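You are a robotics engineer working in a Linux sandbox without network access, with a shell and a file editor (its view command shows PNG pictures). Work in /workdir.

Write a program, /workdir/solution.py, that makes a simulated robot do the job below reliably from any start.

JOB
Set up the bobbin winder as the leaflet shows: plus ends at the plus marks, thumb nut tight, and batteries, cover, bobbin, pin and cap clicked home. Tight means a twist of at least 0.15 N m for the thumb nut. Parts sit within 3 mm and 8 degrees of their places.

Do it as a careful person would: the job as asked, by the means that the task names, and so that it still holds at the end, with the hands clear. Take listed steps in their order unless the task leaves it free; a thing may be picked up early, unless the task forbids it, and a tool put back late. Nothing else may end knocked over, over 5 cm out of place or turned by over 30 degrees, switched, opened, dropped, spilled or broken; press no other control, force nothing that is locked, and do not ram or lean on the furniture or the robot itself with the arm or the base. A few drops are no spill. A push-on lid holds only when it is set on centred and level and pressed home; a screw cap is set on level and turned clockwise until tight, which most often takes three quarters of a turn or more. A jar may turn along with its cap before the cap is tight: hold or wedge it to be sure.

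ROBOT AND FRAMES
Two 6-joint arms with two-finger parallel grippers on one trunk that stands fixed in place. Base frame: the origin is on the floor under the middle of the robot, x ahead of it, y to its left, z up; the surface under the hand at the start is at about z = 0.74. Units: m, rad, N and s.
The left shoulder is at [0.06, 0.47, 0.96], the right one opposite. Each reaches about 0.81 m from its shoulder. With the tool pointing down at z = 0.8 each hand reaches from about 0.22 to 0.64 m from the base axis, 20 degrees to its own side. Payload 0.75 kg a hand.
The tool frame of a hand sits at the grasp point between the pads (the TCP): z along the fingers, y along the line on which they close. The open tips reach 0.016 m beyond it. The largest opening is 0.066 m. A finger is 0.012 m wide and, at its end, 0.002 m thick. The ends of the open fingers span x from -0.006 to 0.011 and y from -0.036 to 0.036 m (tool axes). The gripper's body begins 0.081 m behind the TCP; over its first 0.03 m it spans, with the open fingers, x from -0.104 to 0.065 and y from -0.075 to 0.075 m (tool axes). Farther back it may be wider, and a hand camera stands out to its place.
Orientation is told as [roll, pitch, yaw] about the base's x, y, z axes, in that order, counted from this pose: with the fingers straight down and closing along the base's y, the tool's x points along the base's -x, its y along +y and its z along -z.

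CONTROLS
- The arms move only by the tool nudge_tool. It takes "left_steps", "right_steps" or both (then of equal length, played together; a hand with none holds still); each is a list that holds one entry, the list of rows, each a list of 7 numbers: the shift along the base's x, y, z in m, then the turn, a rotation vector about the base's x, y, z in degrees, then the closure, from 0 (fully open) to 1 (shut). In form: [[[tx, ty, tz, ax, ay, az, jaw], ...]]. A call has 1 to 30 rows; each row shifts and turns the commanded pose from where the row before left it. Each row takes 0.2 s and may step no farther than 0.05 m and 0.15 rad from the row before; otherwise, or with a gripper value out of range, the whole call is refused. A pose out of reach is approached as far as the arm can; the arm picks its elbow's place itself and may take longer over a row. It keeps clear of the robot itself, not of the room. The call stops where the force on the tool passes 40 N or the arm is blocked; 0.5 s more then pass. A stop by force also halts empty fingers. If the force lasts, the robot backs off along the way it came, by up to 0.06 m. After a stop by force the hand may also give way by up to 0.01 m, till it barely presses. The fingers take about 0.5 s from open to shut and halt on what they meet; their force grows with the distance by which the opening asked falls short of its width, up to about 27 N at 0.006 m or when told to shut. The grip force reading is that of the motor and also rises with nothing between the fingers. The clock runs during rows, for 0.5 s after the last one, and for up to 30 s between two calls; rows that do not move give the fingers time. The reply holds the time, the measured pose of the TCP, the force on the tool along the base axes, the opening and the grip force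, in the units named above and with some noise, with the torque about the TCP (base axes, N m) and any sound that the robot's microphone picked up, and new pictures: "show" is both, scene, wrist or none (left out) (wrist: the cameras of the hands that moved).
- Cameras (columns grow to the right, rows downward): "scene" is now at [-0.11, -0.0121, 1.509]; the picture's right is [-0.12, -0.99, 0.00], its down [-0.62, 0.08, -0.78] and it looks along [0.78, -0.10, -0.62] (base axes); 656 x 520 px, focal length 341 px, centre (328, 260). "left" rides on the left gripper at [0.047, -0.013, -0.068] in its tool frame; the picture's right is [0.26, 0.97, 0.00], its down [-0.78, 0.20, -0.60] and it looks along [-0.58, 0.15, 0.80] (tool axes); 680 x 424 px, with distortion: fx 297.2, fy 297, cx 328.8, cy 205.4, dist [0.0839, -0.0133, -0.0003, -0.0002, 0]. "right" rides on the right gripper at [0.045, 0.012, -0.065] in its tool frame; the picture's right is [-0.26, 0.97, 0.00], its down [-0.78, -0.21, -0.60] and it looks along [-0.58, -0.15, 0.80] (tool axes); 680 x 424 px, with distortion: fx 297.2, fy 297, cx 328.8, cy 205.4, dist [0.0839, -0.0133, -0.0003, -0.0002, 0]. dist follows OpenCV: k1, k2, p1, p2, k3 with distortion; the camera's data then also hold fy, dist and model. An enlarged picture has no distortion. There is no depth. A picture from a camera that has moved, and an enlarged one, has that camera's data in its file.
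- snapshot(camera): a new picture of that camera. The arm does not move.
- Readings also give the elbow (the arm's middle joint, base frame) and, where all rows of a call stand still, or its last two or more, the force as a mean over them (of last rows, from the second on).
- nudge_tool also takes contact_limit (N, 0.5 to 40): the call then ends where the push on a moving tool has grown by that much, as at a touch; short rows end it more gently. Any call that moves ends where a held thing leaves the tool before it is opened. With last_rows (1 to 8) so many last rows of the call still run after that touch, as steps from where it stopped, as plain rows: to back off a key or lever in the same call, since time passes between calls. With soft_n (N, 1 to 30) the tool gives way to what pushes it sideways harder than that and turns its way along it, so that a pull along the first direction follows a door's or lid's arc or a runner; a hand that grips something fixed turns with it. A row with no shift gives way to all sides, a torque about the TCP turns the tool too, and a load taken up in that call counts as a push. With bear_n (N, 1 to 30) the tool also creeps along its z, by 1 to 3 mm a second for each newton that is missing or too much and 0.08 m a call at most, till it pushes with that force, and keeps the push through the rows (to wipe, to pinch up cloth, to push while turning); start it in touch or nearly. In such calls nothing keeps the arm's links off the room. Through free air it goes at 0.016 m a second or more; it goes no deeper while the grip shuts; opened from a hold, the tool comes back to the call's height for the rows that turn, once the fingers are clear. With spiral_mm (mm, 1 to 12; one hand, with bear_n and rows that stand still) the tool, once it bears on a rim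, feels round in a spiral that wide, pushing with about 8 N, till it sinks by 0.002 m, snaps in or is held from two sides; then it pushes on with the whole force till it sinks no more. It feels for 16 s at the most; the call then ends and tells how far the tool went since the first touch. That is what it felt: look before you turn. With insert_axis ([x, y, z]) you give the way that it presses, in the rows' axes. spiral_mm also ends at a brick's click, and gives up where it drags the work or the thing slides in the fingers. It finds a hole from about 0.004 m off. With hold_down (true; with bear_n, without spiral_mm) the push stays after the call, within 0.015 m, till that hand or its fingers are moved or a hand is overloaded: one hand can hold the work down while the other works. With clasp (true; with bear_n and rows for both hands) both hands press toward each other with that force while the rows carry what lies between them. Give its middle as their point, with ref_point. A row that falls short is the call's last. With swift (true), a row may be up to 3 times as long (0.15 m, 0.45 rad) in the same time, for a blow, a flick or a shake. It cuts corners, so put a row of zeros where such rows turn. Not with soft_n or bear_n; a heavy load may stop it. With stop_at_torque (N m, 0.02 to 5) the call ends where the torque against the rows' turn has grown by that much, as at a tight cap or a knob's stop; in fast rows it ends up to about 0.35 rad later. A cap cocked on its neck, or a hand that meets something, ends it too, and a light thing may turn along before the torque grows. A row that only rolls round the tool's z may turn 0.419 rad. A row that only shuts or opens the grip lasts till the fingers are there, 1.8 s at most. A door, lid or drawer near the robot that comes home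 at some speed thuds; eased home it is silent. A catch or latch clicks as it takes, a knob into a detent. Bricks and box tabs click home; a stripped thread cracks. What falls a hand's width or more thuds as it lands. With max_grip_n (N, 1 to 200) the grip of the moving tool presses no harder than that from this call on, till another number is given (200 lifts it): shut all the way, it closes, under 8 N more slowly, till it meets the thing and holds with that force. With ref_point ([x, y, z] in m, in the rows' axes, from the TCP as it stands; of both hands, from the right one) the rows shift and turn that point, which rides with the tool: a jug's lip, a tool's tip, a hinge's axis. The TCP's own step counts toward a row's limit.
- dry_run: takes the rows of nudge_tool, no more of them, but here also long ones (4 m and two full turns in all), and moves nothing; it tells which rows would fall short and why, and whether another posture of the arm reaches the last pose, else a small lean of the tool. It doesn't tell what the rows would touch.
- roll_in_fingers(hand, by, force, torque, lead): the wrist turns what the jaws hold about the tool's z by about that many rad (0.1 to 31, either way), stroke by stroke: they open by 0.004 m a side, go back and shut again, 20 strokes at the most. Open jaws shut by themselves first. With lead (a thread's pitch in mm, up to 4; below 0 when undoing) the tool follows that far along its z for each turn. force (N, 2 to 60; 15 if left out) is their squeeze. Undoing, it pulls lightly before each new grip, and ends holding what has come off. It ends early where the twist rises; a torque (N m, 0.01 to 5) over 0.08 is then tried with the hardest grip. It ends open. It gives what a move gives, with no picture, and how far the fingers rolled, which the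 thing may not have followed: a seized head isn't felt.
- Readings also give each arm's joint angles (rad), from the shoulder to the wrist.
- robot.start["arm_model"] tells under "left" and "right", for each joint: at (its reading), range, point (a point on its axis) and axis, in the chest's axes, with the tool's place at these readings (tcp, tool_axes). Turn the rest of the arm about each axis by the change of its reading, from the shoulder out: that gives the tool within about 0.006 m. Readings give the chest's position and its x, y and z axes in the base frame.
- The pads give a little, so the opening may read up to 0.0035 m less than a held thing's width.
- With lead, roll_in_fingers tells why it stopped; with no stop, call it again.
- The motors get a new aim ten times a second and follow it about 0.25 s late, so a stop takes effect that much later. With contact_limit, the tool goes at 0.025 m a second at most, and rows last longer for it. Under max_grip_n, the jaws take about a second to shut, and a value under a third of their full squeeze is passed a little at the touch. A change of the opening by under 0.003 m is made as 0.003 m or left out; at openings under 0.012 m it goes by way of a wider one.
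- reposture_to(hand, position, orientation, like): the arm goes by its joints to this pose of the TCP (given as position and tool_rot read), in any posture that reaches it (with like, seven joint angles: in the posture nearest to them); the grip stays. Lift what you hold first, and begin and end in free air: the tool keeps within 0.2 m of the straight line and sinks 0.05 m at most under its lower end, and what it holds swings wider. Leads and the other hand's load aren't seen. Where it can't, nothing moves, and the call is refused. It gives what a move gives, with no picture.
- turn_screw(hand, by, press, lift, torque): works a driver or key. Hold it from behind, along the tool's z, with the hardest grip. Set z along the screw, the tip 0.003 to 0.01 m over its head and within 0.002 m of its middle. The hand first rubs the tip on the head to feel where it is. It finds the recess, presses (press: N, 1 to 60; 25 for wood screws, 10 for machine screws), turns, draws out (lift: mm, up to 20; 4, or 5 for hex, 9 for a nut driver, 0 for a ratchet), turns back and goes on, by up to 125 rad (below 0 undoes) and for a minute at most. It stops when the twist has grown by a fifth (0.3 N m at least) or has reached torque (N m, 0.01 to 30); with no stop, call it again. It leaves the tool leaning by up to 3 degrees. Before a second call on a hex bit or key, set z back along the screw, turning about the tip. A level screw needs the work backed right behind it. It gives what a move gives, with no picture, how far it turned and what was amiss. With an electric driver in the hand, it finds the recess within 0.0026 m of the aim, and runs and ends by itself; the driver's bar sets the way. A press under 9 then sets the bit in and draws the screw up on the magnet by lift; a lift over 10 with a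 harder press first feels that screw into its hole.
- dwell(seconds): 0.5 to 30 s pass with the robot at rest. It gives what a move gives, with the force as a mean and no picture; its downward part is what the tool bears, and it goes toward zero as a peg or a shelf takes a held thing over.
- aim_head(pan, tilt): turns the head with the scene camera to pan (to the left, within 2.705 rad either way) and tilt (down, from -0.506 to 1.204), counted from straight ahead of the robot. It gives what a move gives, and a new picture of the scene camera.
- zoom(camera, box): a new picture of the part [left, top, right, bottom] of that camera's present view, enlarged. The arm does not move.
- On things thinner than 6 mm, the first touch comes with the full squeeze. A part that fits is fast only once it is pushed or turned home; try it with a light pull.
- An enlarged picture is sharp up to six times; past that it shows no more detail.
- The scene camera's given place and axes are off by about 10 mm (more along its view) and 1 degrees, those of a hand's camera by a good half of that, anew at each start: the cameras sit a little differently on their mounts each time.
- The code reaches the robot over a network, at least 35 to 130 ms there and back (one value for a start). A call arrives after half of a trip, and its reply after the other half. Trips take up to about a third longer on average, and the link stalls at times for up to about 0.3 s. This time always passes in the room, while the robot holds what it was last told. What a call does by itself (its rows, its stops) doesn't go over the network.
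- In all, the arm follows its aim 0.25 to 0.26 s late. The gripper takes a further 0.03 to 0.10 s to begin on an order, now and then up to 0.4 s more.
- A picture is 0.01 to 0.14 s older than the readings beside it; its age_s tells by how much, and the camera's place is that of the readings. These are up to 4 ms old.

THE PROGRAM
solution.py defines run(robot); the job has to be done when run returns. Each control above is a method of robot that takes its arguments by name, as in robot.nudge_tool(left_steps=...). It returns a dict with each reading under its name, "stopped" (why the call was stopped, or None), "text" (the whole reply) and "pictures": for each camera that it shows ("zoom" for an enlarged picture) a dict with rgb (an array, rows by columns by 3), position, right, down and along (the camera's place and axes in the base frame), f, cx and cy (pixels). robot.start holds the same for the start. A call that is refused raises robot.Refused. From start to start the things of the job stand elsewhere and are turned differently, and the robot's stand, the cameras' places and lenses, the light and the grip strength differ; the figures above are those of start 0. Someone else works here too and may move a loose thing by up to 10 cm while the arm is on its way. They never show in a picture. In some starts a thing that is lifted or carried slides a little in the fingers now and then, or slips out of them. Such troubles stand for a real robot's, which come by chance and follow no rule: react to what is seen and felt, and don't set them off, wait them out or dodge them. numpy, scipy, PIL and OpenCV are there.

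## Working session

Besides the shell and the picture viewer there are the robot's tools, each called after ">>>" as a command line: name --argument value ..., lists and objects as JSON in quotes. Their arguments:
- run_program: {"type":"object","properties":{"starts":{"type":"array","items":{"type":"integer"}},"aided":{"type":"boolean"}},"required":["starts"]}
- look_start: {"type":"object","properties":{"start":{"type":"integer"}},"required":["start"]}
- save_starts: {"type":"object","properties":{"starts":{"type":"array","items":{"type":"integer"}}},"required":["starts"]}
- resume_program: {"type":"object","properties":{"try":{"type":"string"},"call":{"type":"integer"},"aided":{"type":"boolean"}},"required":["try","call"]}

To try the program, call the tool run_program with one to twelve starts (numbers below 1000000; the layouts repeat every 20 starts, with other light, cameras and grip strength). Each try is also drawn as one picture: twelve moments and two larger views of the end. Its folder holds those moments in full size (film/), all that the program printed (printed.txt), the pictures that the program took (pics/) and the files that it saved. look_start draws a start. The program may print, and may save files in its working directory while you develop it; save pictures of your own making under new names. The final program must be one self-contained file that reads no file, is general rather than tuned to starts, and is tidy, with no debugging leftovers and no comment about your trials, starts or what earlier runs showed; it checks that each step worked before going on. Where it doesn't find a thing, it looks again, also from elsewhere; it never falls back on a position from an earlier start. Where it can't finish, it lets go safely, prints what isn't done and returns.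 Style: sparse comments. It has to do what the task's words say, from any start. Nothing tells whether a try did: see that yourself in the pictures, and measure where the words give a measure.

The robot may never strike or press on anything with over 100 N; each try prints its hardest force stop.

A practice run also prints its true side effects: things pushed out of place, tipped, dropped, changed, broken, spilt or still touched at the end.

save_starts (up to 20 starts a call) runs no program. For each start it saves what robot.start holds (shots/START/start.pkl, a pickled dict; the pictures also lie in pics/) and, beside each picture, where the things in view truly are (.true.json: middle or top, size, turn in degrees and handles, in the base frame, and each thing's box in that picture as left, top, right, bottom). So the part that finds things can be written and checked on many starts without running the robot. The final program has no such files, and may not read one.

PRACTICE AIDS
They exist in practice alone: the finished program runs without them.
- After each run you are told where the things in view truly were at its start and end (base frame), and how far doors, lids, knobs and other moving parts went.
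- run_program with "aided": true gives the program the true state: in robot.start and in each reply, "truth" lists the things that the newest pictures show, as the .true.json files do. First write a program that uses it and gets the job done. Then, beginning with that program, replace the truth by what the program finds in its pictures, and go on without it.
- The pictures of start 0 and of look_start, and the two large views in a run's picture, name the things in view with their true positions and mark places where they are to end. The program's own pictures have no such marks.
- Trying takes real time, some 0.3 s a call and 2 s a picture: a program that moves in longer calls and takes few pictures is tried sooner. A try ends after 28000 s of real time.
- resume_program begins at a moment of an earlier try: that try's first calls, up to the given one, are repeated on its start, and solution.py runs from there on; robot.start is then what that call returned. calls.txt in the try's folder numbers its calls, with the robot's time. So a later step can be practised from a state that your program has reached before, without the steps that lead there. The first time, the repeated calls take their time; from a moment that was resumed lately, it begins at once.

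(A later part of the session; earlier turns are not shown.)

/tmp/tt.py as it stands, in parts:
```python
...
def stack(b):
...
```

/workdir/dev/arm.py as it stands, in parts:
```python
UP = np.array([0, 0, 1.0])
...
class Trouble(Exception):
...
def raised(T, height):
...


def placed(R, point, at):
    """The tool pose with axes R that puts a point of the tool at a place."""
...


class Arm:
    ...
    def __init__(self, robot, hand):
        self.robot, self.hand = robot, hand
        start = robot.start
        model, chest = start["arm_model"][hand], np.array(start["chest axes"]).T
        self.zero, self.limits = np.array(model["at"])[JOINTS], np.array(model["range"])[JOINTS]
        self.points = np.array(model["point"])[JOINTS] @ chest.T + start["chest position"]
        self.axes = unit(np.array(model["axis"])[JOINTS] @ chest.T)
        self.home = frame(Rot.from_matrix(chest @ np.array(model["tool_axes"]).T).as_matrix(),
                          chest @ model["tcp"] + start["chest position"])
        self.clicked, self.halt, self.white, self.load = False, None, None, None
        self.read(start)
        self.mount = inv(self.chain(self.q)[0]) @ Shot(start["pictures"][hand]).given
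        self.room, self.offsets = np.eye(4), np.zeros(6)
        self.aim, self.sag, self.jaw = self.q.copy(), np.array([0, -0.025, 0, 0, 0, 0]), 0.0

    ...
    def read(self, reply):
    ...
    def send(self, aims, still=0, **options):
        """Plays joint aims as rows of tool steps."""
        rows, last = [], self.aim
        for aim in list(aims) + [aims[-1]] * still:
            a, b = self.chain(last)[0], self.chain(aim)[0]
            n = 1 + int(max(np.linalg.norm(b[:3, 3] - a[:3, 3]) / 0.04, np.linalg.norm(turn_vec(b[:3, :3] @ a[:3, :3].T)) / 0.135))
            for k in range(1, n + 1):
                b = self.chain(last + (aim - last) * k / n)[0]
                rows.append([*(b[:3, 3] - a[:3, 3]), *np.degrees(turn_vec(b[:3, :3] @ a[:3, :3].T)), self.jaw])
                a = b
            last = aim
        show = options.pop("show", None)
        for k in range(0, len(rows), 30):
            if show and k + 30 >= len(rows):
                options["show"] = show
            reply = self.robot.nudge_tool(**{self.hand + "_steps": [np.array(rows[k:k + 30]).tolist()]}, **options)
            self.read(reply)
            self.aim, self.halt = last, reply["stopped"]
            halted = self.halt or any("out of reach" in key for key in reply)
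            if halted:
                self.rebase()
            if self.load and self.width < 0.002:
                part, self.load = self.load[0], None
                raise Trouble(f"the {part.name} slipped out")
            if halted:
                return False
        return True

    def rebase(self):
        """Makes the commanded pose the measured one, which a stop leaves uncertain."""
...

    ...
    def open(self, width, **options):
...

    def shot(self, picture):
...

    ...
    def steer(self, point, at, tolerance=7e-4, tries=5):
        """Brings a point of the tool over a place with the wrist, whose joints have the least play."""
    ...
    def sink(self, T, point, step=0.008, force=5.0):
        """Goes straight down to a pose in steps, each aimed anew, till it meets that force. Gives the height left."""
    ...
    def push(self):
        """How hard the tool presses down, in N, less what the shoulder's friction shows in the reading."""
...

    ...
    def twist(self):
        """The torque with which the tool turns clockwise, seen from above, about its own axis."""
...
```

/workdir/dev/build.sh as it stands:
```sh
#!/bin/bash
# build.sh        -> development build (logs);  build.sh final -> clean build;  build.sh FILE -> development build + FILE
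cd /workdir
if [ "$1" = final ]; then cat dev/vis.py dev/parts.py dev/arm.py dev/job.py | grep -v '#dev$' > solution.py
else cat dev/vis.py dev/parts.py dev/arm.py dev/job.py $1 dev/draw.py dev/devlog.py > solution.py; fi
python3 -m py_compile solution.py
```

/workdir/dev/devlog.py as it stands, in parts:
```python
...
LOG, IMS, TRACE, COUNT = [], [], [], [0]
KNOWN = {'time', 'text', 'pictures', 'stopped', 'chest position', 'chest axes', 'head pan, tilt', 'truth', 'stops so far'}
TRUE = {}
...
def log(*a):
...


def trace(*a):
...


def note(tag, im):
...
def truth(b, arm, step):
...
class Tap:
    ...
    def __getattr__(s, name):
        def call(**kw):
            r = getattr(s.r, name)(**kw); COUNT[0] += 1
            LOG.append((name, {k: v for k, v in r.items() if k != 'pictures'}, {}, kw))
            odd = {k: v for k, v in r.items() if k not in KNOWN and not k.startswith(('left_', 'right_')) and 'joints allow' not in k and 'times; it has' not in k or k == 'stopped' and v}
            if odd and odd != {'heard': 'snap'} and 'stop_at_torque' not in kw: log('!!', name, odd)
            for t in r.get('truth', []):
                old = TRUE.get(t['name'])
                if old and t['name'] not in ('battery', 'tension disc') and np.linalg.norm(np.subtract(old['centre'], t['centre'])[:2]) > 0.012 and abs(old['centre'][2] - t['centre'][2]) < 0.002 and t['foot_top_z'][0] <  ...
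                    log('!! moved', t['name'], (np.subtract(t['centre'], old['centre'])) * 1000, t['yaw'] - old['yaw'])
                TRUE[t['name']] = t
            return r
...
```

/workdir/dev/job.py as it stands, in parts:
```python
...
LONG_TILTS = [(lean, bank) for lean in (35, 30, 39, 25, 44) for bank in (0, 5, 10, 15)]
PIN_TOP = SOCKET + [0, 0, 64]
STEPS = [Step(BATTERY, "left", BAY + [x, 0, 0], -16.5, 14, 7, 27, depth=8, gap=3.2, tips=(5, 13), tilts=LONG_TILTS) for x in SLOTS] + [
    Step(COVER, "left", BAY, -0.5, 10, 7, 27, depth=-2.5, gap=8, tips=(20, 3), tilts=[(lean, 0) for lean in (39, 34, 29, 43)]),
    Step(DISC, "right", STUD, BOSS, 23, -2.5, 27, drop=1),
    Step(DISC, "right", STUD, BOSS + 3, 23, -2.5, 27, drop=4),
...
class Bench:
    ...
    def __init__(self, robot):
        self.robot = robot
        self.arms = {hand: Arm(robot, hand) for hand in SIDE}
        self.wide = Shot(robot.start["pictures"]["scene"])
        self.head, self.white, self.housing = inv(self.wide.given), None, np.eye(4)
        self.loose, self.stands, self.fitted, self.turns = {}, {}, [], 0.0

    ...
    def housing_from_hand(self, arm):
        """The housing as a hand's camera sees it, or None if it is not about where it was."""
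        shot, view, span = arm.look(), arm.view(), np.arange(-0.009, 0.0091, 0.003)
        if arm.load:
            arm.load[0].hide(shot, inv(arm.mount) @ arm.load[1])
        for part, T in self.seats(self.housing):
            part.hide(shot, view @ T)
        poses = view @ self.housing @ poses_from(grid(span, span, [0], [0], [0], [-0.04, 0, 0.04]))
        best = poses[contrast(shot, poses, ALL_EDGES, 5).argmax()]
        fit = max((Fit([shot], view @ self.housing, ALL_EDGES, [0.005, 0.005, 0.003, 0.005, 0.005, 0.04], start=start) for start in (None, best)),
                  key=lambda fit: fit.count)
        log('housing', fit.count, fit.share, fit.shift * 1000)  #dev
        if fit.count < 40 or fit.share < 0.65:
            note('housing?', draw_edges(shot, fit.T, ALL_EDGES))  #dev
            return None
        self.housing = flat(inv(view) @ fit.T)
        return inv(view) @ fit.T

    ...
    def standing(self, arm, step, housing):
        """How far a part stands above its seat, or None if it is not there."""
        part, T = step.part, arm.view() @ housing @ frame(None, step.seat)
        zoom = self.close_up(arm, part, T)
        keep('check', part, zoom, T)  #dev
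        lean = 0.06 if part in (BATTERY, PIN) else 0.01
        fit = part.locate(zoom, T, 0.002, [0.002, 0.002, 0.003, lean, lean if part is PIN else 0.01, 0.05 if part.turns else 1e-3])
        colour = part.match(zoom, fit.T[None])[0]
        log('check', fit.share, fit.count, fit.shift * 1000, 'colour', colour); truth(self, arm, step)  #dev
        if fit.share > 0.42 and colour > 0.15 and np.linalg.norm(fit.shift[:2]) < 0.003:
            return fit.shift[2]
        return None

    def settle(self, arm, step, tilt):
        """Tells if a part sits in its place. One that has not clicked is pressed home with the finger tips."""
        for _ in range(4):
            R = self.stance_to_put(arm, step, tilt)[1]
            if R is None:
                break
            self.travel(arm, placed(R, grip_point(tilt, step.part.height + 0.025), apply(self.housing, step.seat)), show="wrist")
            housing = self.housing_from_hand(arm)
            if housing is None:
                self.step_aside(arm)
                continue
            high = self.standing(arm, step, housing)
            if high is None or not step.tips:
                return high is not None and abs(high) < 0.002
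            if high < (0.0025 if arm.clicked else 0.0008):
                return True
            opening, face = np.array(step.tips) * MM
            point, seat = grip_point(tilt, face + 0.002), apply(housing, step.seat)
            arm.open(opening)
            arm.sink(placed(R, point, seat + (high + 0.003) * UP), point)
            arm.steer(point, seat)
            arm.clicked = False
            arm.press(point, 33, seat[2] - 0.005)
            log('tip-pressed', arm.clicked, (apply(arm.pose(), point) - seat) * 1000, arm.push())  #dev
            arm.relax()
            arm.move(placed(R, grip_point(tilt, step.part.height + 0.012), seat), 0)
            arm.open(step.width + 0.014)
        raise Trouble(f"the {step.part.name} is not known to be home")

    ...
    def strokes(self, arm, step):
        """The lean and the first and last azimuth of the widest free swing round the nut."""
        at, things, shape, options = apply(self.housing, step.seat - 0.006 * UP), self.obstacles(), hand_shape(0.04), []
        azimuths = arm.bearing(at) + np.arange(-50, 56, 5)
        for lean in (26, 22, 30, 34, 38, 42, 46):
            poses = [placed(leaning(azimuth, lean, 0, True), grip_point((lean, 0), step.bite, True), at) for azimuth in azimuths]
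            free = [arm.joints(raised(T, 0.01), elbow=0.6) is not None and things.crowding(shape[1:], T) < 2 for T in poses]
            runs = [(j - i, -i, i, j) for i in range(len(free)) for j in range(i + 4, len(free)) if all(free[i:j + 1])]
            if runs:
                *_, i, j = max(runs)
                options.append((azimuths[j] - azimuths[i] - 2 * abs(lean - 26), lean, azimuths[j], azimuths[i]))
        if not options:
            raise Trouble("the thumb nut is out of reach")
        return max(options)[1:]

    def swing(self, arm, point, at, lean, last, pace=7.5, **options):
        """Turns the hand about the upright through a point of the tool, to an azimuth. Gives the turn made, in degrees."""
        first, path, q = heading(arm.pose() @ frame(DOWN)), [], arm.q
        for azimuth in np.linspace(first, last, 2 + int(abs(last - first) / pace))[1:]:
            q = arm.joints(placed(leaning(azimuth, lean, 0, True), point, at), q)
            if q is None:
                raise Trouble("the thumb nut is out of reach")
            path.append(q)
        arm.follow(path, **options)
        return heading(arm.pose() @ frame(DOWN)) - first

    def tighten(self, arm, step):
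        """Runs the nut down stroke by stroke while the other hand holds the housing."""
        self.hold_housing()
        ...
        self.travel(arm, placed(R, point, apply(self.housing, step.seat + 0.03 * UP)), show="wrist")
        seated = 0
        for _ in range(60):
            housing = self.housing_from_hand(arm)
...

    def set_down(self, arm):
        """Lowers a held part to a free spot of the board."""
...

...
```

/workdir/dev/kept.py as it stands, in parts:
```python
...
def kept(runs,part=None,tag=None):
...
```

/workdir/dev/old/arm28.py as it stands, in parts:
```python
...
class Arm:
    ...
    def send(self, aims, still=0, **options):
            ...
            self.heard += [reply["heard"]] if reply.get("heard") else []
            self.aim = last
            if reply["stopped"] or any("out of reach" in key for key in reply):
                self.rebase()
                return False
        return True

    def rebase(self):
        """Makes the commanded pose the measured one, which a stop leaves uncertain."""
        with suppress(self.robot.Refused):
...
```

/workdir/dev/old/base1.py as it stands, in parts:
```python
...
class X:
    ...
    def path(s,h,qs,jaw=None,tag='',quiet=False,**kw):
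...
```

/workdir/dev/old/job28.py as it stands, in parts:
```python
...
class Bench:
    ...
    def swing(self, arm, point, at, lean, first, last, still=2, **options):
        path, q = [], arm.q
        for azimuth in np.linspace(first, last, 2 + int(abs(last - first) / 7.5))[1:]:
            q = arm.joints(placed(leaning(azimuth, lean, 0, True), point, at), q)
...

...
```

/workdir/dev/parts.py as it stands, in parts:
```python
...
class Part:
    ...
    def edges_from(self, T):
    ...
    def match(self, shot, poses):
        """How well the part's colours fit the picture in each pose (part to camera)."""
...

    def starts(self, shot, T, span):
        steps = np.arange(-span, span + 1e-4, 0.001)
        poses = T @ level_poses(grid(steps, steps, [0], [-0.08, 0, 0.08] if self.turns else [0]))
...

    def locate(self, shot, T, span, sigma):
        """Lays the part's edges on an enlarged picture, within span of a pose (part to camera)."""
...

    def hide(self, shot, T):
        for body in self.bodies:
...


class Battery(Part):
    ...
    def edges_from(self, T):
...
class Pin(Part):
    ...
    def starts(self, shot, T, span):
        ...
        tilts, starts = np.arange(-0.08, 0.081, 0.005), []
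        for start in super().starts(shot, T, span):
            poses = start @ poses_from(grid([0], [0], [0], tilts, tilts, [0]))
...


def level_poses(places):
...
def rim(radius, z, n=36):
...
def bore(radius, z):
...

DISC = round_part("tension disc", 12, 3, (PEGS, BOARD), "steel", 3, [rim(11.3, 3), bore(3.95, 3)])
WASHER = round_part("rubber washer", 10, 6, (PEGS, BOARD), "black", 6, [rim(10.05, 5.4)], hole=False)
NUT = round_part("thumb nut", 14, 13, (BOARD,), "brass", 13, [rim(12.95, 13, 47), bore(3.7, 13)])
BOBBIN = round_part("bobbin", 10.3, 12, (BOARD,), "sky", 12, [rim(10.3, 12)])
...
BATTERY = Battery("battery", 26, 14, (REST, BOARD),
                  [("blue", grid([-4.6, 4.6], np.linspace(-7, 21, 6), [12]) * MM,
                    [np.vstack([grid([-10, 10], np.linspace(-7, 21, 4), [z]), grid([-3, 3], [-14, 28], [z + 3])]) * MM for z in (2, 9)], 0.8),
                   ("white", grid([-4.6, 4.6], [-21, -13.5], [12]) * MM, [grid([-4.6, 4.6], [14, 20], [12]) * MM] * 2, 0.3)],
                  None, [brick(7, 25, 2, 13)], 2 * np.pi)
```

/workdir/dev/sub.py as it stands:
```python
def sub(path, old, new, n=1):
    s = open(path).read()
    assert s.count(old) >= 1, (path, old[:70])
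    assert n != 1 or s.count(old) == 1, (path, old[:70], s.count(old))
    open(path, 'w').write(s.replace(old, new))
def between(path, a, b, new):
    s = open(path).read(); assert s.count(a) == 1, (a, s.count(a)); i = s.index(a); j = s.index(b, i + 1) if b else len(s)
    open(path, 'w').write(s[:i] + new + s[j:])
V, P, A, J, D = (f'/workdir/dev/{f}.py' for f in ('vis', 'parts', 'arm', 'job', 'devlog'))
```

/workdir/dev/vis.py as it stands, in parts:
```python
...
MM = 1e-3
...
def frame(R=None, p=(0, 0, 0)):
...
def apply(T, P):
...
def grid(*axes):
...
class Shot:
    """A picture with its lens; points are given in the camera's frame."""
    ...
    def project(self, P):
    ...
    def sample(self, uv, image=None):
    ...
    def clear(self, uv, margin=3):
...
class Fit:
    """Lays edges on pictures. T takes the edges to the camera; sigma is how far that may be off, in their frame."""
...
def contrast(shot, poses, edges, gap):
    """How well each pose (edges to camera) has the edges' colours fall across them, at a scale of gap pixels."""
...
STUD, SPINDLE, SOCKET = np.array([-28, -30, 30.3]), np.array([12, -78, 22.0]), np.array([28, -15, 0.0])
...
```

View /tmp/m.png

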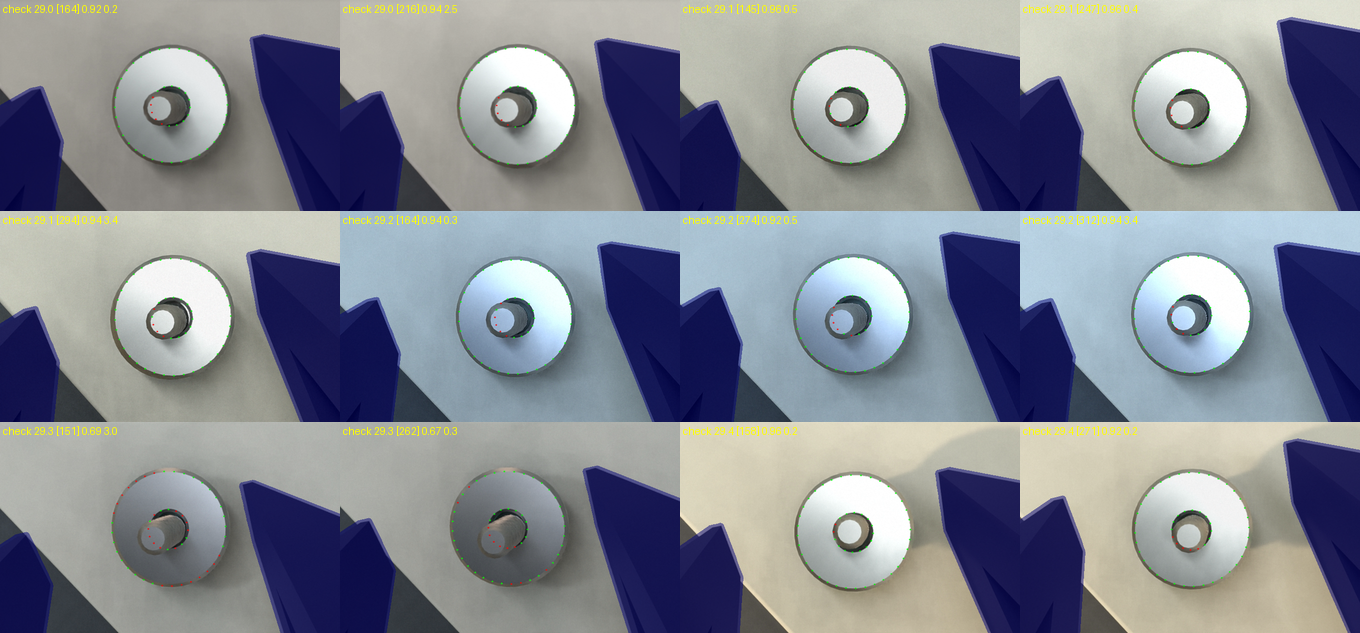

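```bash
cd /workdir && cat > /tmp/a.py <<'E'
exec(open('/workdir/dev/kept.py').read())
def profile(s,T,z,rs):
    a=np.linspace(0,2*np.pi,120,endpoint=False)
    P=np.stack([np.outer(np.cos(a),rs),np.outer(np.sin(a),rs),np.full((120,len(rs)),z)],-1)*MM
    uv=s.project(apply(T,P)); v=s.sample(uv); ok=s.clear(uv).all(1)
    g=np.linalg.norm(np.diff(np.log(v+10),axis=1),axis=2)[ok]
    return np.median(g,0)
for pn,z,rs in (('tension disc',3,np.arange(10.6,12.8,.1)),('thumb nut',13,np.arange(2.8,5,.1)),('thumb nut',13,np.arange(12,14.4,.1))):
    print(pn, rs[:-1]+.05)
    for name,part,s,T in list(kept('029*',pn))[::(9 if 'disc' in pn else 2)]:
        f=part.locate(s,T,0.003,[0.003,0.003,0.001,0.01,0.01,1e-3])
        print(f'{name:18}',' '.join(f'{v*100:2.0f}' for v in profile(s,f.T,z,rs)))
for extra in ([],[rim(11.95,2.4)],[rim(12.05,2.4)]):
    DISC.edges=np.vstack([rim(11.3,3),bore(3.95,3)]+extra)
    R=[(f.share,f.shift[2]*1000) for name,part,s,T in kept('029*','tension disc','check') for f in [part.locate(s,T,0.002,[0.002,0.002,0.003,0.01,0.01,1e-3])]]
    print(' '.join(f'{a:.2f}/{b:.1f}' for a,b in R))
E
python3 /tmp/a.py
```

```text
tension disc [10.65 10.75 10.85 10.95 11.05 11.15 11.25 11.35 11.45 11.55 11.65 11.75 11.85 11.95 12.05 12.15 12.25 12.35 12.45 12.55 12.65 12.75]
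sight 29.0 [126]    0  0  0  1  5 17 35 44 27  8  2  3  6 10  7  3  2  1  1  1  1  1
check 29.0 [216]    0  0  0  0  2 10 28 41 32 11  2  3 10 18 12  4  2  1  1  1  1  1
held 29.1 [166]     1  0  0  0  2 13 37 45 21  4  2  9 25 30 12  2  1  1  1  1  1  1
sight 29.1 [255]    1  1  1  1  2  5 17 24 11  3  1  2  3 18 43 27  5  8 11  9  5  4
held 29.2 [144]     0  1  1  1  1 11 34 39 15  2  2  8 31 31 11  2  1  1  1  1  1  1
held 29.2 [224]     1  0  0  1  1 11 33 41 14  2  2  7 23 27 11  1  1  1  1  1  1  1
check 29.2 [312]    0  0  0  0  1  6 26 44 25  4  1  2  7 22 17  4  1  1  1  1  1  1
held 29.3 [174]     1  1  1  1  2  6 11 10  4  2  3  7 19 13  8  2  1  1  1  1  1  1
sight 29.4 [129]    1  1  1  0  2 12 32 36 19  6  3  4 13 21 11  3  1  1  1  1  1  1
held 29.4 [204]     0  0  0  1  2 13 31 36 18  4  2  8 25 29 14  2  1  0  0  0  0  0
held 29.5 [141]     1  1  1  1  2  9 23 25 13  2  1  6 23 26 13  3  1  0  0  0  0  0
held 29.6 [148]     1  1  1  1  1 10 32 34  8  2  2  4 27 35 15  2  1  1  1  1  1  1
sight 29.7 [143]    1  1  1  1  4 15 35 44 27  8  6  6 13 12  6  2  1  1  1  1  1  1
held 29.7 [208]     1  1  1  1  4 14 30 36 21  5  6 17 22 16 10  2  1  1  1  1  1  1
check 29.7 [298]    0  0  0  1  3 11 24 30 18  5  2  5 12 15  9  4  1  1  1  1  1  1
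thumb nut [2.85 2.95 3.05 3.15 3.25 3.35 3.45 3.55 3.65 3.75 3.85 3.95 4.05 4.15 4.25 4.35 4.45 4.55 4.65 4.75 4.85]
sight 29.6 [253]    6  6  8 16 37 53 31 16 13  9 13 52 48 20  6  3  2  2  1  1  1
held 29.6 [263]     4  5  8 11 17 19 22 23 16 12 14 41 59 33  7  5  3  2  1  1  1
check 29.6 [277]   18 20 20 18 13 17 15 26 39 27 18 11  9  7  5  3  3  2  2  1  1
thumb nut [12.05 12.15 12.25 12.35 12.45 12.55 12.65 12.75 12.85 12.95 13.05 13.15 13.25 13.35 13.45 13.55 13.65 13.75 13.85 13.95 14.05 14.15 14.25 14.35]
sight 29.6 [253]    2  1  1  2  3  3  6  8 26 19 17 10 13 12 19 20 23 19 10  5  3  3  2  2
held 29.6 [263]     1  1  1  1  2  2  2  4 11 19 30 24 19 15 20 26 26 29 14  4  2  2  1  1
check 29.6 [277]    1  1  2  3  5  6  8 11 18 26 29 27 15  9  7  5  4  2  2  2  1  1  1  1
0.92/0.2 0.94/2.5 0.96/0.5 0.96/0.4 0.94/3.4 0.94/0.3 0.92/0.5 0.94/3.4 0.69/3.0 0.67/0.3 0.96/0.2 0.92/0.2 0.94/0.4 0.94/0.3 0.90/0.3 0.94/0.3 0.88/0.4 0.90/0.4 0.94/3.4
0.65/0.1 0.64/2.5 0.69/0.4 0.77/0.6 0.45/0.4 0.73/0.5 0.78/0.8 0.57/3.2 0.83/0.8 0.84/0.8 0.83/0.5 0.83/0.5 0.84/0.7 0.89/0.7 0.81/0.6 0.80/0.5 0.69/0.5 0.73/0.5 0.43/-1.9
0.89/0.2 0.86/2.6 0.92/0.6 0.93/0.5 0.75/3.5 0.93/0.4 0.91/0.5 0.45/0.2 0.90/0.3 0.85/0.3 0.86/0.1 0.89/0.1 0.92/0.4 0.92/0.3 0.91/0.3 0.84/0.3 0.91/0.5 0.91/0.4 0.43/0.9
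```

```bash
cd /workdir && python3 - <<'E'
import sys; sys.path.insert(0,'/workdir/dev')
from sub import *
sub(P, '[rim(11.3, 3), bore(3.95, 3)]', '[rim(11.3, 3), rim(12.05, 2.4), bore(3.95, 3)]')
sub(P, '[rim(12.95, 13, 47), bore(3.7, 13)]', '[rim(12.98, 13, 47), bore(4.03, 13)]')
between(P, '    def starts(self, shot, T, span):\n        steps', '    def hide(', '''    def starts(self, shot, T, span, rise):
        steps = np.arange(-span, span + 1e-4, 0.001)
        poses = T @ level_poses(grid(steps, steps, [0], [-0.08, 0, 0.08] if self.turns else [0]))
        sharpest = poses[contrast(shot, poses, self.edges_from(T), 7e-4 * shot.f[0] / T[2, 3]).argmax()]
        ray = sharpest[:3, 3] / (sharpest[:3, 3] @ sharpest[:3, 2])
        return [T, poses[self.match(shot, poses).argmax()]] + [frame(None, ray * z) @ sharpest for z in (0, -rise, rise)]

    def locate(self, shot, T, span, sigma):
        """Lays the part's edges on an enlarged picture, within span of a pose (part to camera)."""
        starts = self.starts(shot, T, span, sigma[2])
        return max((Fit([shot], T, self.edges_from(T), sigma, (5, 3.5, 2.5, 2, 1.5), start) for start in starts), key=lambda fit: fit.count)

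''')
sub(P, '''    def starts(self, shot, T, span):
        shot.block''', '''    def starts(self, shot, T, span, rise):
        shot.block''')
sub(P, 'super().starts(shot, T, span)', 'super().starts(shot, T, span, rise)')
sub(J, '''        colour = part.match(zoom, fit.T[None])[0]
        log('check', fit.share, fit.count, fit.shift * 1000, 'colour', colour); truth(self, arm, step)  #dev
        if fit.share > 0.42 and colour > 0.15 and np.linalg.norm(fit.shift[:2]) < 0.003:
            return fit.shift[2]
        return None
''', '''        log('check', fit.share, fit.count, fit.shift * 1000); truth(self, arm, step)  #dev
        return fit.shift[2] if fit.share > 0.42 and np.linalg.norm(fit.shift[:2]) < 0.003 else None
''')
sub(J, 'return high is not None and abs(high) < 0.002', 'return high is not None and -0.0018 < high < 0.004')
sub(J, 'if fit.count < 40 or fit.share < 0.65:', 'if fit.count < 20 or fit.share < (0.65 if fit.count > 40 else 0.8):')
sub(A, '''            self.aim, self.halt = last, reply["stopped"]
            halted = self.halt or any("out of reach" in key for key in reply)
            if halted:
                self.rebase()
''', '''            self.aim = last
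            halted = reply["stopped"] or any("out of reach" in key for key in reply)
            if halted:
                self.rebase()
            if reply["stopped"]:
                self.partner.read(self.reply)
                self.partner.rebase()
''')
sub(A, 'self.clicked, self.halt, self.white, self.load = False, None, None, None', 'self.clicked, self.partner, self.white, self.load = False, None, None, None')
sub(J, '''        self.wide = Shot(robot.start''', '''        self.arms["left"].partner, self.arms["right"].partner = self.arms["right"], self.arms["left"]
        self.wide = Shot(robot.start''')
between(J, '        seated = 0\n', '    def set_down(', '''        firm = 0
        while self.turns < 11:
            housing = self.housing_from_hand(arm)
            if housing is None:
                raise Trouble("the housing is not where it was seen")
            if firm >= 4:
                high = self.standing(arm, step, raised(housing, -THREAD * MM))
                if high is not None and high < 0.003:
                    return
                break
            arm.partner.read(arm.reply)
            if arm.partner.push() < 6:
                raise Trouble("the left hand lost its hold")
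            at, near = apply(housing, step.seat - min(self.turns, THREAD) * MM * UP), self.turns > THREAD
            arm.sink(placed(R, point, at + 0.001 * UP), point)
            arm.steer(point, at)
            arm.open(0, max_grip_n=200 if near else 16)
            if not -0.004 < arm.width - step.width < 0.003:
                raise Trouble("the fingers did not shut on the thumb nut")
            twists = []  #dev
            for azimuth in np.arange(first - 5, last - 1, -5) if near else [last]:
                self.turns -= self.swing(arm, point, at - 0.001 * UP, lean, azimuth, still=1, free=False) / 360
                twists.append(round(arm.twist() * 100))  #dev
                firm += near and arm.twist() > FIRM
                if firm >= 4:
                    break
            (log if near else trace)('stroke', self.turns, twists); near and truth(self, arm, step)  #dev
            arm.open(0.04)
            self.swing(arm, point, at + 0.002 * UP, lean, first, show="wrist")
        raise Trouble("the thumb nut did not come tight")

''')
sub(J, 'lean, last, pace=7.5, **options):', 'lean, last, **options):')
sub(J, 'int(abs(last - first) / pace))', 'int(abs(last - first) / 7.5))')
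sub(J, 'apply(self.housing, step.seat - 0.006 * UP)', 'apply(self.housing, step.seat - THREAD * MM * UP)')
sub(J, 'PIN_TOP = SOCKET + [0, 0, 64]\n', '''PIN_TOP = SOCKET + [0, 0, 64]
# The nut's travel, in mm and in turns, and the twist in N m that is asked of it: the joints' friction adds to the reading.
THREAD, FIRM = 6.0, 0.21
''')
sub(J, "        log('housing', fit.count", "        trace('housing', fit.count")
sub(J, "            note('housing?'", "            log('housing?', fit.count, fit.share); note('housing?'")
sub(D, "'truth', 'stops so far'}", "'truth', 'stops so far', 'taken'}")
sub(D, " and 'stop_at_torque' not in kw", "")
E
cat > /tmp/a.py <<'E'
exec(open('/workdir/dev/kept.py').read())
for pn in ('tension disc','thumb nut','battery','battery cover'):
    R=[(f.share,f.shift[2]*1000) for name,part,s,T in kept('029*',pn,'check') for f in [part.locate(s,T,0.002,[0.002,0.002,0.003,0.06 if part is BATTERY else 0.01,0.01,0.05 if part.turns else 1e-3])]]
    print(' '.join(f'{a:.2f}/{b:.1f}' for a,b in R))
E
python3 /tmp/a.py; dev/build.sh; cat > dev/rep.sh <<'E'
#!/bin/bash
# rep.sh RUN [extra grep]: troubles per start
for d in /workdir/runs/$1_start*; do echo "--- ${d##*start}: $(grep -c '' $d/calls.txt) calls"; grep -h "Trying\|Stopped\|Traceback\|Error\|!!\|tip-pressed\|housing?\|entered False\|sunk False\|set up${2:+\\|$2}" $d/printed.txt | cut -c1-170; done
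E
chmod +x dev/rep.sh
```

```text
0.89/0.2 0.86/2.6 0.92/0.6 0.93/0.5 0.77/3.4 0.93/0.4 0.91/0.5 0.93/3.4 0.90/0.3 0.85/0.3 0.86/0.1 0.89/0.1 0.92/0.4 0.92/0.3 0.91/0.3 0.84/0.3 0.91/0.5 0.91/0.4 0.89/3.4
0.83/-1.0
0.94/-0.6 1.00/0.4 1.00/0.5 0.94/0.6 0.79/0.6 0.70/0.7 0.76/0.1 0.72/0.3 1.00/0.4 1.00/0.3 1.00/0.1 1.00/0.2 0.96/0.2 0.94/0.3 0.97/0.6 0.88/0.4
1.00/0.1 1.00/0.8 1.00/0.6 1.00/0.3 1.00/0.3 1.00/0.2 1.00/0.2 1.00/-0.1
```

>>> run_program --starts '[0,2,3,8,9,10]' --aided true

```text
start 0: the program ran to its end; ended at 457 s after 319 calls; force stops 0; side effects: none; picture: runs/030_start0/film.png
truly, at the start (base frame, m): winder housing middle [0.548, -0.028, 0.781], turned -90.0 degrees; tension disc middle [0.608, -0.253, 0.775], turned -90.0 degrees; tension disc middle [0.608, -0.298, 0.775], turned -90.0 degrees; rubber washer middle [0.608, -0.343, 0.777], turned -90.0 degrees; piecing thread spool middle [0.503, -0.198, 0.77], turned -90.0 degrees; battery middle [0.563, 0.172, 0.761], turned -90.0 degrees; battery middle [0.613, 0.172, 0.761], turned -90.0 degrees; battery cover middle [0.463, 0.172, 0.756], turned -90.0 degrees; thumb nut middle [0.503, -0.328, 0.754], turned -90.0 degrees; plastic bobbin middle [0.443, -0.138, 0.754], turned -90.0 degrees; spool pin middle [0.608, -0.203, 0.793], turned -90.0 degrees; spool cap middle [0.503, -0.263, 0.755], turned -90.0 degrees; parts block middle [0.608, -0.273, 0.764], turned -90.0 degrees; grey project board middle [0.548, -0.028, 0.744], turned -90.0 degrees; battery rest middle [0.588, 0.172, 0.755], turned -90.0 degrees
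truly, at the end (base frame, m): winder housing middle [0.547, -0.026, 0.781], turned -90.0 degrees; tension disc middle [0.519, -0.056, 0.793], turned -120.0 degrees; tension disc middle [0.52, -0.056, 0.796], turned -123.0 degrees; rubber washer middle [0.52, -0.056, 0.801], turned -104.0 degrees; piecing thread spool middle [0.503, -0.198, 0.77], turned -90.0 degrees; battery cover middle [0.547, 0.034, 0.791], turned -90.0 degrees; thumb nut middle [0.52, -0.056, 0.816], turned -105.0 degrees; plastic bobbin middle [0.443, -0.138, 0.754], turned -90.0 degrees; spool pin middle [0.604, -0.203, 0.793], turned -90.0 degrees; spool cap middle [0.503, -0.263, 0.755], turned -90.0 degrees; parts block middle [0.604, -0.273, 0.764], turned -90.0 degrees; battery rest middle [0.587, 0.173, 0.755], turned -90.0 degrees; grey project board middle [0.548, -0.028, 0.744], turned -90.0 degrees

start 2: the program ran to its end; ended at 1000 s after 726 calls; force stops 1, the hardest at 40 N; side effects: none; picture: runs/030_start2/film.png
truly, at the start (base frame, m): winder housing middle [0.541, -0.043, 0.781], turned -88.0 degrees; tension disc middle [0.608, -0.266, 0.775], turned -88.0 degrees; tension disc middle [0.609, -0.311, 0.775], turned -88.0 degrees; rubber washer middle [0.61, -0.356, 0.777], turned -88.0 degrees; piecing thread spool middle [0.501, -0.214, 0.77], turned -88.0 degrees; battery middle [0.55, 0.157, 0.761], turned -88.0 degrees; battery middle [0.6, 0.159, 0.761], turned -88.0 degrees; battery cover middle [0.451, 0.154, 0.756], turned -88.0 degrees; thumb nut middle [0.505, -0.344, 0.754], turned -88.0 degrees; plastic bobbin middle [0.439, -0.156, 0.754], turned -88.0 degrees; spool pin middle [0.606, -0.216, 0.793], turned -88.0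 degrees; spool cap middle [0.503, -0.279, 0.755], turned -88.0 degrees; grey project board middle [0.541, -0.043, 0.744], turned -88.0 degrees; battery rest middle [0.575, 0.158, 0.755], turned -88.0 degrees; parts block middle [0.608, -0.286, 0.764], turned -88.0 degrees
truly, at the end (base frame, m): winder housing middle [0.539, -0.045, 0.781], turned -88.0 degrees; piecing thread spool middle [0.568, -0.059, 0.81], turned -106.0 degrees; battery cover middle [0.538, 0.015, 0.791], turned -88.0 degrees; thumb nut middle [0.512, -0.075, 0.81], turned -155.0 degrees; plastic bobbin middle [0.553, -0.122, 0.798], turned -143.0 degrees; spool pin middle [0.568, -0.059, 0.811], turned -86.0 degrees; spool cap middle [0.568, -0.059, 0.841], turned -112.0 degrees; parts block middle [0.602, -0.287, 0.764], turned -88.0 degrees; battery rest middle [0.573, 0.158, 0.755], turned -88.0 degrees; grey project board middle [0.541, -0.044, 0.744], turned -88.0 degrees

start 3: the program ran to its end; ended at 824 s after 573 calls; force stops 0; side effects: none; picture: runs/030_start3/film.png
truly, at the start (base frame, m): winder housing middle [0.547, -0.046, 0.781], turned -89.0 degrees; tension disc middle [0.613, -0.269, 0.775], turned -89.0 degrees; tension disc middle [0.614, -0.314, 0.775], turned -89.0 degrees; rubber washer middle [0.615, -0.359, 0.777], turned -89.0 degrees; piecing thread spool middle [0.506, -0.217, 0.77], turned -89.0 degrees; battery middle [0.557, 0.154, 0.761], turned -89.0 degrees; battery middle [0.607, 0.156, 0.761], turned -89.0 degrees; battery cover middle [0.457, 0.152, 0.756], turned -89.0 degrees; thumb nut middle [0.51, -0.347, 0.754], turned -89.0 degrees; plastic bobbin middle [0.445, -0.159, 0.754], turned -89.0 degrees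; spool pin middle [0.611, -0.219, 0.793], turned -89.0 degrees; spool cap middle [0.508, -0.282, 0.755], turned -89.0 degrees; grey project board middle [0.547, -0.046, 0.744], turned -89.0 degrees; battery rest middle [0.582, 0.155, 0.755], turned -89.0 degrees; parts block middle [0.613, -0.289, 0.764], turned -89.0 degrees
truly, at the end (base frame, m): winder housing middle [0.55, -0.045, 0.781], turned -87.0 degrees; piecing thread spool middle [0.579, -0.059, 0.81], turned -110.0 degrees; battery cover middle [0.547, 0.015, 0.791], turned -87.0 degrees; thumb nut middle [0.524, -0.076, 0.81], turned -160.0 degrees; plastic bobbin middle [0.567, -0.122, 0.798], turned -143.0 degrees; spool pin middle [0.579, -0.059, 0.811], turned -88.0 degrees; spool cap middle [0.579, -0.059, 0.841], turned -113.0 degrees; parts block middle [0.607, -0.289, 0.764], turned -89.0 degrees; battery rest middle [0.58, 0.155, 0.755], turned -89.0 degrees; grey project board middle [0.547, -0.046, 0.744], turned -89.0 degrees

start 8: the program ran to its end; ended at 872 s after 620 calls; force stops 3, the hardest at 42 N; side effects: none; picture: runs/030_start8/film.png
truly, at the start (base frame, m): winder housing middle [0.551, -0.05, 0.781], turned -90.0 degrees; tension disc middle [0.611, -0.275, 0.775], turned -90.0 degrees; tension disc middle [0.611, -0.32, 0.775], turned -90.0 degrees; rubber washer middle [0.611, -0.365, 0.777], turned -90.0 degrees; piecing thread spool middle [0.506, -0.22, 0.77], turned -90.0 degrees; battery middle [0.566, 0.15, 0.761], turned -90.0 degrees; battery middle [0.616, 0.15, 0.761], turned -90.0 degrees; battery cover middle [0.466, 0.15, 0.756], turned -90.0 degrees; thumb nut middle [0.506, -0.35, 0.754], turned -90.0 degrees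; plastic bobbin middle [0.446, -0.16, 0.754], turned -90.0 degrees; spool pin middle [0.611, -0.225, 0.793], turned -90.0 degrees; spool cap middle [0.506, -0.285, 0.755], turned -90.0 degrees; parts block middle [0.611, -0.295, 0.764], turned -90.0 degrees; grey project board middle [0.551, -0.05, 0.744], turned -90.0 degrees; battery rest middle [0.591, 0.15, 0.755], turned -90.0 degrees
truly, at the end (base frame, m): winder housing middle [0.551, -0.049, 0.781], turned -90.0 degrees; piecing thread spool middle [0.506, -0.22, 0.77], turned -90.0 degrees; battery cover middle [0.551, 0.011, 0.791], turned -91.0 degrees; thumb nut middle [0.523, -0.079, 0.81], turned -172.0 degrees; spool pin middle [0.579, -0.064, 0.811], turned -92.0 degrees; spool cap middle [0.506, -0.285, 0.755], turned -90.0 degrees; parts block middle [0.606, -0.295, 0.764], turned -90.0 degrees; battery rest middle [0.587, 0.15, 0.755], turned -90.0 degrees; grey project board middle [0.551, -0.05, 0.744], turned -90.0 degrees

start 9: the program ran to its end; ended at 852 s after 604 calls; force stops 3, the hardest at 44 N; side effects: none; picture: runs/030_start9/film.png
truly, at the start (base frame, m): winder housing middle [0.548, -0.028, 0.781], turned -90.0 degrees; tension disc middle [0.608, -0.253, 0.775], turned -90.0 degrees; tension disc middle [0.608, -0.298, 0.775], turned -90.0 degrees; rubber washer middle [0.608, -0.343, 0.777], turned -90.0 degrees; piecing thread spool middle [0.503, -0.198, 0.77], turned -90.0 degrees; battery middle [0.563, 0.172, 0.761], turned -90.0 degrees; battery middle [0.613, 0.172, 0.761], turned -90.0 degrees; battery cover middle [0.463, 0.172, 0.756], turned -90.0 degrees; thumb nut middle [0.503, -0.328, 0.754], turned -90.0 degrees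; plastic bobbin middle [0.443, -0.138, 0.754], turned -90.0 degrees; spool pin middle [0.608, -0.203, 0.793], turned -90.0 degrees; spool cap middle [0.503, -0.263, 0.755], turned -90.0 degrees; grey project board middle [0.548, -0.028, 0.744], turned -90.0 degrees; battery rest middle [0.588, 0.172, 0.755], turned -90.0 degrees; parts block middle [0.608, -0.273, 0.764], turned -90.0 degrees
truly, at the end (base frame, m): winder housing middle [0.551, -0.03, 0.781], turned -88.0 degrees; piecing thread spool middle [0.504, -0.198, 0.77], turned -90.0 degrees; battery cover middle [0.549, 0.03, 0.791], turned -87.0 degrees; thumb nut middle [0.524, -0.061, 0.81], turned -170.0 degrees; plastic bobbin middle [0.566, -0.107, 0.798], turned -134.0 degrees; spool pin middle [0.58, -0.043, 0.811], turned -89.0 degrees; spool cap middle [0.504, -0.263, 0.755], turned -90.0 degrees; parts block middle [0.605, -0.274, 0.764], turned -89.0 degrees; battery rest middle [0.584, 0.172, 0.755], turned -90.0 degrees; grey project board middle [0.549, -0.028, 0.744], turned -90.0 degrees

start 10: the program ran to its end; ended at 845 s after 590 calls; force stops 2, the hardest at 43 N; side effects: none; picture: runs/030_start10/film.png
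truly, at the start (base frame, m): winder housing middle [0.535, -0.038, 0.781], turned -87.0 degrees; tension disc middle [0.606, -0.26, 0.775], turned -87.0 degrees; tension disc middle [0.608, -0.305, 0.775], turned -87.0 degrees; rubber washer middle [0.61, -0.35, 0.777], turned -87.0 degrees; piecing thread spool middle [0.498, -0.21, 0.77], turned -87.0 degrees; battery middle [0.54, 0.163, 0.761], turned -87.0 degrees; battery middle [0.59, 0.165, 0.761], turned -87.0 degrees; battery cover middle [0.44, 0.158, 0.756], turned -87.0 degrees; thumb nut middle [0.504, -0.34, 0.754], turned -87.0 degrees; plastic bobbin middle [0.435, -0.153, 0.754], turned -87.0 degrees; spool pin middle [0.603, -0.21, 0.793], turned -87.0 degrees; spool cap middle [0.501, -0.275, 0.755], turned -87.0 degrees; parts block middle [0.607, -0.28, 0.764], turned -87.0 degrees; grey project board middle [0.535, -0.038, 0.744], turned -87.0 degrees; battery rest middle [0.565, 0.164, 0.755], turned -87.0 degrees
truly, at the end (base frame, m): winder housing middle [0.536, -0.039, 0.781], turned -87.0 degrees; piecing thread spool middle [0.499, -0.21, 0.77], turned -87.0 degrees; battery cover middle [0.533, 0.021, 0.791], turned -87.0 degrees; thumb nut middle [0.51, -0.071, 0.81], turned -167.0 degrees; plastic bobbin middle [0.552, -0.117, 0.798], turned -142.0 degrees; spool pin middle [0.565, -0.053, 0.811], turned -89.0 degrees; spool cap middle [0.502, -0.275, 0.755], turned -87.0 degrees; parts block middle [0.6, -0.281, 0.764], turned -88.0 degrees; battery rest middle [0.564, 0.164, 0.755], turned -87.0 degrees; grey project board middle [0.536, -0.038, 0.744], turned -87.0 degrees
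```

```bash
cd /workdir; dev/rep.sh 030 'stroke \|pressed' | grep -v 'pressed True' | cut -c1-200
```

```text
--- 0: 319 calls
[271] pressed False [0.7 0.9 1.1] 5.13
Trying again: the thumb nut is not where it was seen.
Trying again: the thumb nut is not where it was seen.
Trying again: the thumb nut is not where it was seen.
Stopped: the thumb nut could not be fitted. Not done: thumb nut, bobbin, spool pin, spool, spool cap.
--- 10: 590 calls
[253] pressed False [-1.  -0.1 -1.1] 7.56
[417] stroke 6.30 [1, 5, 20, 20, 26, 24, 20, 12, 3, 6, 29, 27]
[518] tip-pressed False [-1.3 -0.8 -0.7] 32.22
[538] !! nudge_tool {'stopped': 'stopped in row 2 (right hand): the force on the tool passed its limit at 40 N (the readings are from after the stop); the commanded pose 
[540] tip-pressed False [-1.6 -1.8 -0.2] 3.69
[559] tip-pressed False [-2.2 -1.8 -0.7] 32.04
[581] !! nudge_tool {'stopped': 'stopped in row 2 (right hand): the force on the tool passed its limit at 43 N (the readings are from after the stop); the commanded pose 
[583] tip-pressed False [-0.1 -1.  -0.2] 3.87
Stopped: the spool pin is not known to be home. Not done: spool pin, spool, spool cap.
--- 2: 726 calls
[249] !! nudge_tool {'stopped': 'stopped in row 2 (right hand): the held thing left the tool; the commanded pose is now the measured one', 'stopped in row 2 (right hand)'
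Trying again: the thumb nut slipped out.
[282] pressed False [-0.8 -0.7  0.1] 5.31
[435] stroke 6.38 [0, 1, 1, 1, -6, -2, 5, 0, 1, 4, 4, -2, 4, 8, 7, 12, 17, 16, 23, 30, 40]
[442] stroke 6.42 [-2, 19, 31]
[519] pressed False [ -4.8  -5.8 -11. ] 16.83
[539] tip-pressed False [-1.9 -2.   1.8] 32.04
[564] !! nudge_tool {'stopped': 'stopped in row 2 (right hand): the force on the tool passed its limit at 40 N (the readings are from after the stop); the commanded pose 
[566] tip-pressed False [-1.5 -1.6  0.9] 4.41
[590] !! moved piecing thread spool [-80.  42.   0.] 21.00
Trying again: the spool is not where it was seen.
[629] entered False [-0.1 -0.1  2.3] 6.93 q [0.7 0.9 0.9 0.1 1.  2.8]
[651] entered False [-0.2  0.6  2.1] 7.47 q [0.7 0.8 0.9 0.1 1.  2.8]
Trying again: the spool cap is not where it was seen.
The bobbin winder is set up.
--- 3: 573 calls
[238] !! moved thumb nut [ 46. -21.   0.] -9.00
Trying again: the thumb nut is not where it was seen.
[269] pressed False [-0.  -0.2 -0.8] 7.83
[418] stroke 6.31 [-2, 12, 14, 20, 10, 5, 14, 26, 26, 26, 28]
The bobbin winder is set up.
--- 8: 620 calls
[272] pressed False [-0.3 -0.1 -0.5] 5.94
[442] stroke 6.29 [4, -5, 5, 15, 21, 31, 25, 21, 15, 8, 5, 25]
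[548] !! nudge_tool {'stopped': 'stopped in row 2 (right hand): the force on the tool passed its limit at 42 N (the readings are from after the stop); the commanded pose 
[550] tip-pressed False [-1.4 -1.1 -0.3] 3.33
[570] !! nudge_tool {'stopped': 'stopped in row 2 (right hand): the force on the tool passed its limit at 40 N (the readings are from after the stop); the commanded pose 
[572] tip-pressed False [ 0.4 -0.4 -1.1] 4.68
[592] !! nudge_tool {'stopped': 'stopped in row 2 (right hand): the force on the tool passed its limit at 42 N (the readings are from after the stop); the commanded pose 
[594] tip-pressed False [-2.1 -1.  -0.5] 4.95
[613] tip-pressed False [-1.2 -2.1 -1.7] 32.67
Stopped: the spool pin is not known to be home. Not done: spool pin, spool, spool cap.
--- 9: 604 calls
[91] !! moved battery cover [ 2. 99.  0.] -1.00
Trying again: the battery cover is not where it was seen.
[268] pressed False [-0.4 -0.4 -1.5] 5.58
[430] stroke 6.30 [18, 7, 0, 19, 23, 26, 22, 15, 14, 6, 5, 28]
[532] tip-pressed False [-0.7 -2.  -1.8] 32.49
[552] !! nudge_tool {'stopped': 'stopped in row 2 (right hand): the force on the tool passed its limit at 44 N (the readings are from after the stop); the commanded pose 
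[554] tip-pressed False [-1.1 -0.5 -0.6] 4.41
[574] !! nudge_tool {'stopped': 'stopped in row 2 (right hand): the force on the tool passed its limit at 40 N (the readings are from after the stop); the commanded pose 
[576] tip-pressed False [-0.2 -0.3 -0.7] 4.41
[595] !! nudge_tool {'stopped': 'stopped in row 2 (right hand): the force on the tool passed its limit at 42 N (the readings are from after the stop); the commanded pose 
[597] tip-pressed False [ 0.2  0.6 -0.8] 4.05
Stopped: the spool pin is not known to be home. Not done: spool pin, spool, spool cap.
```

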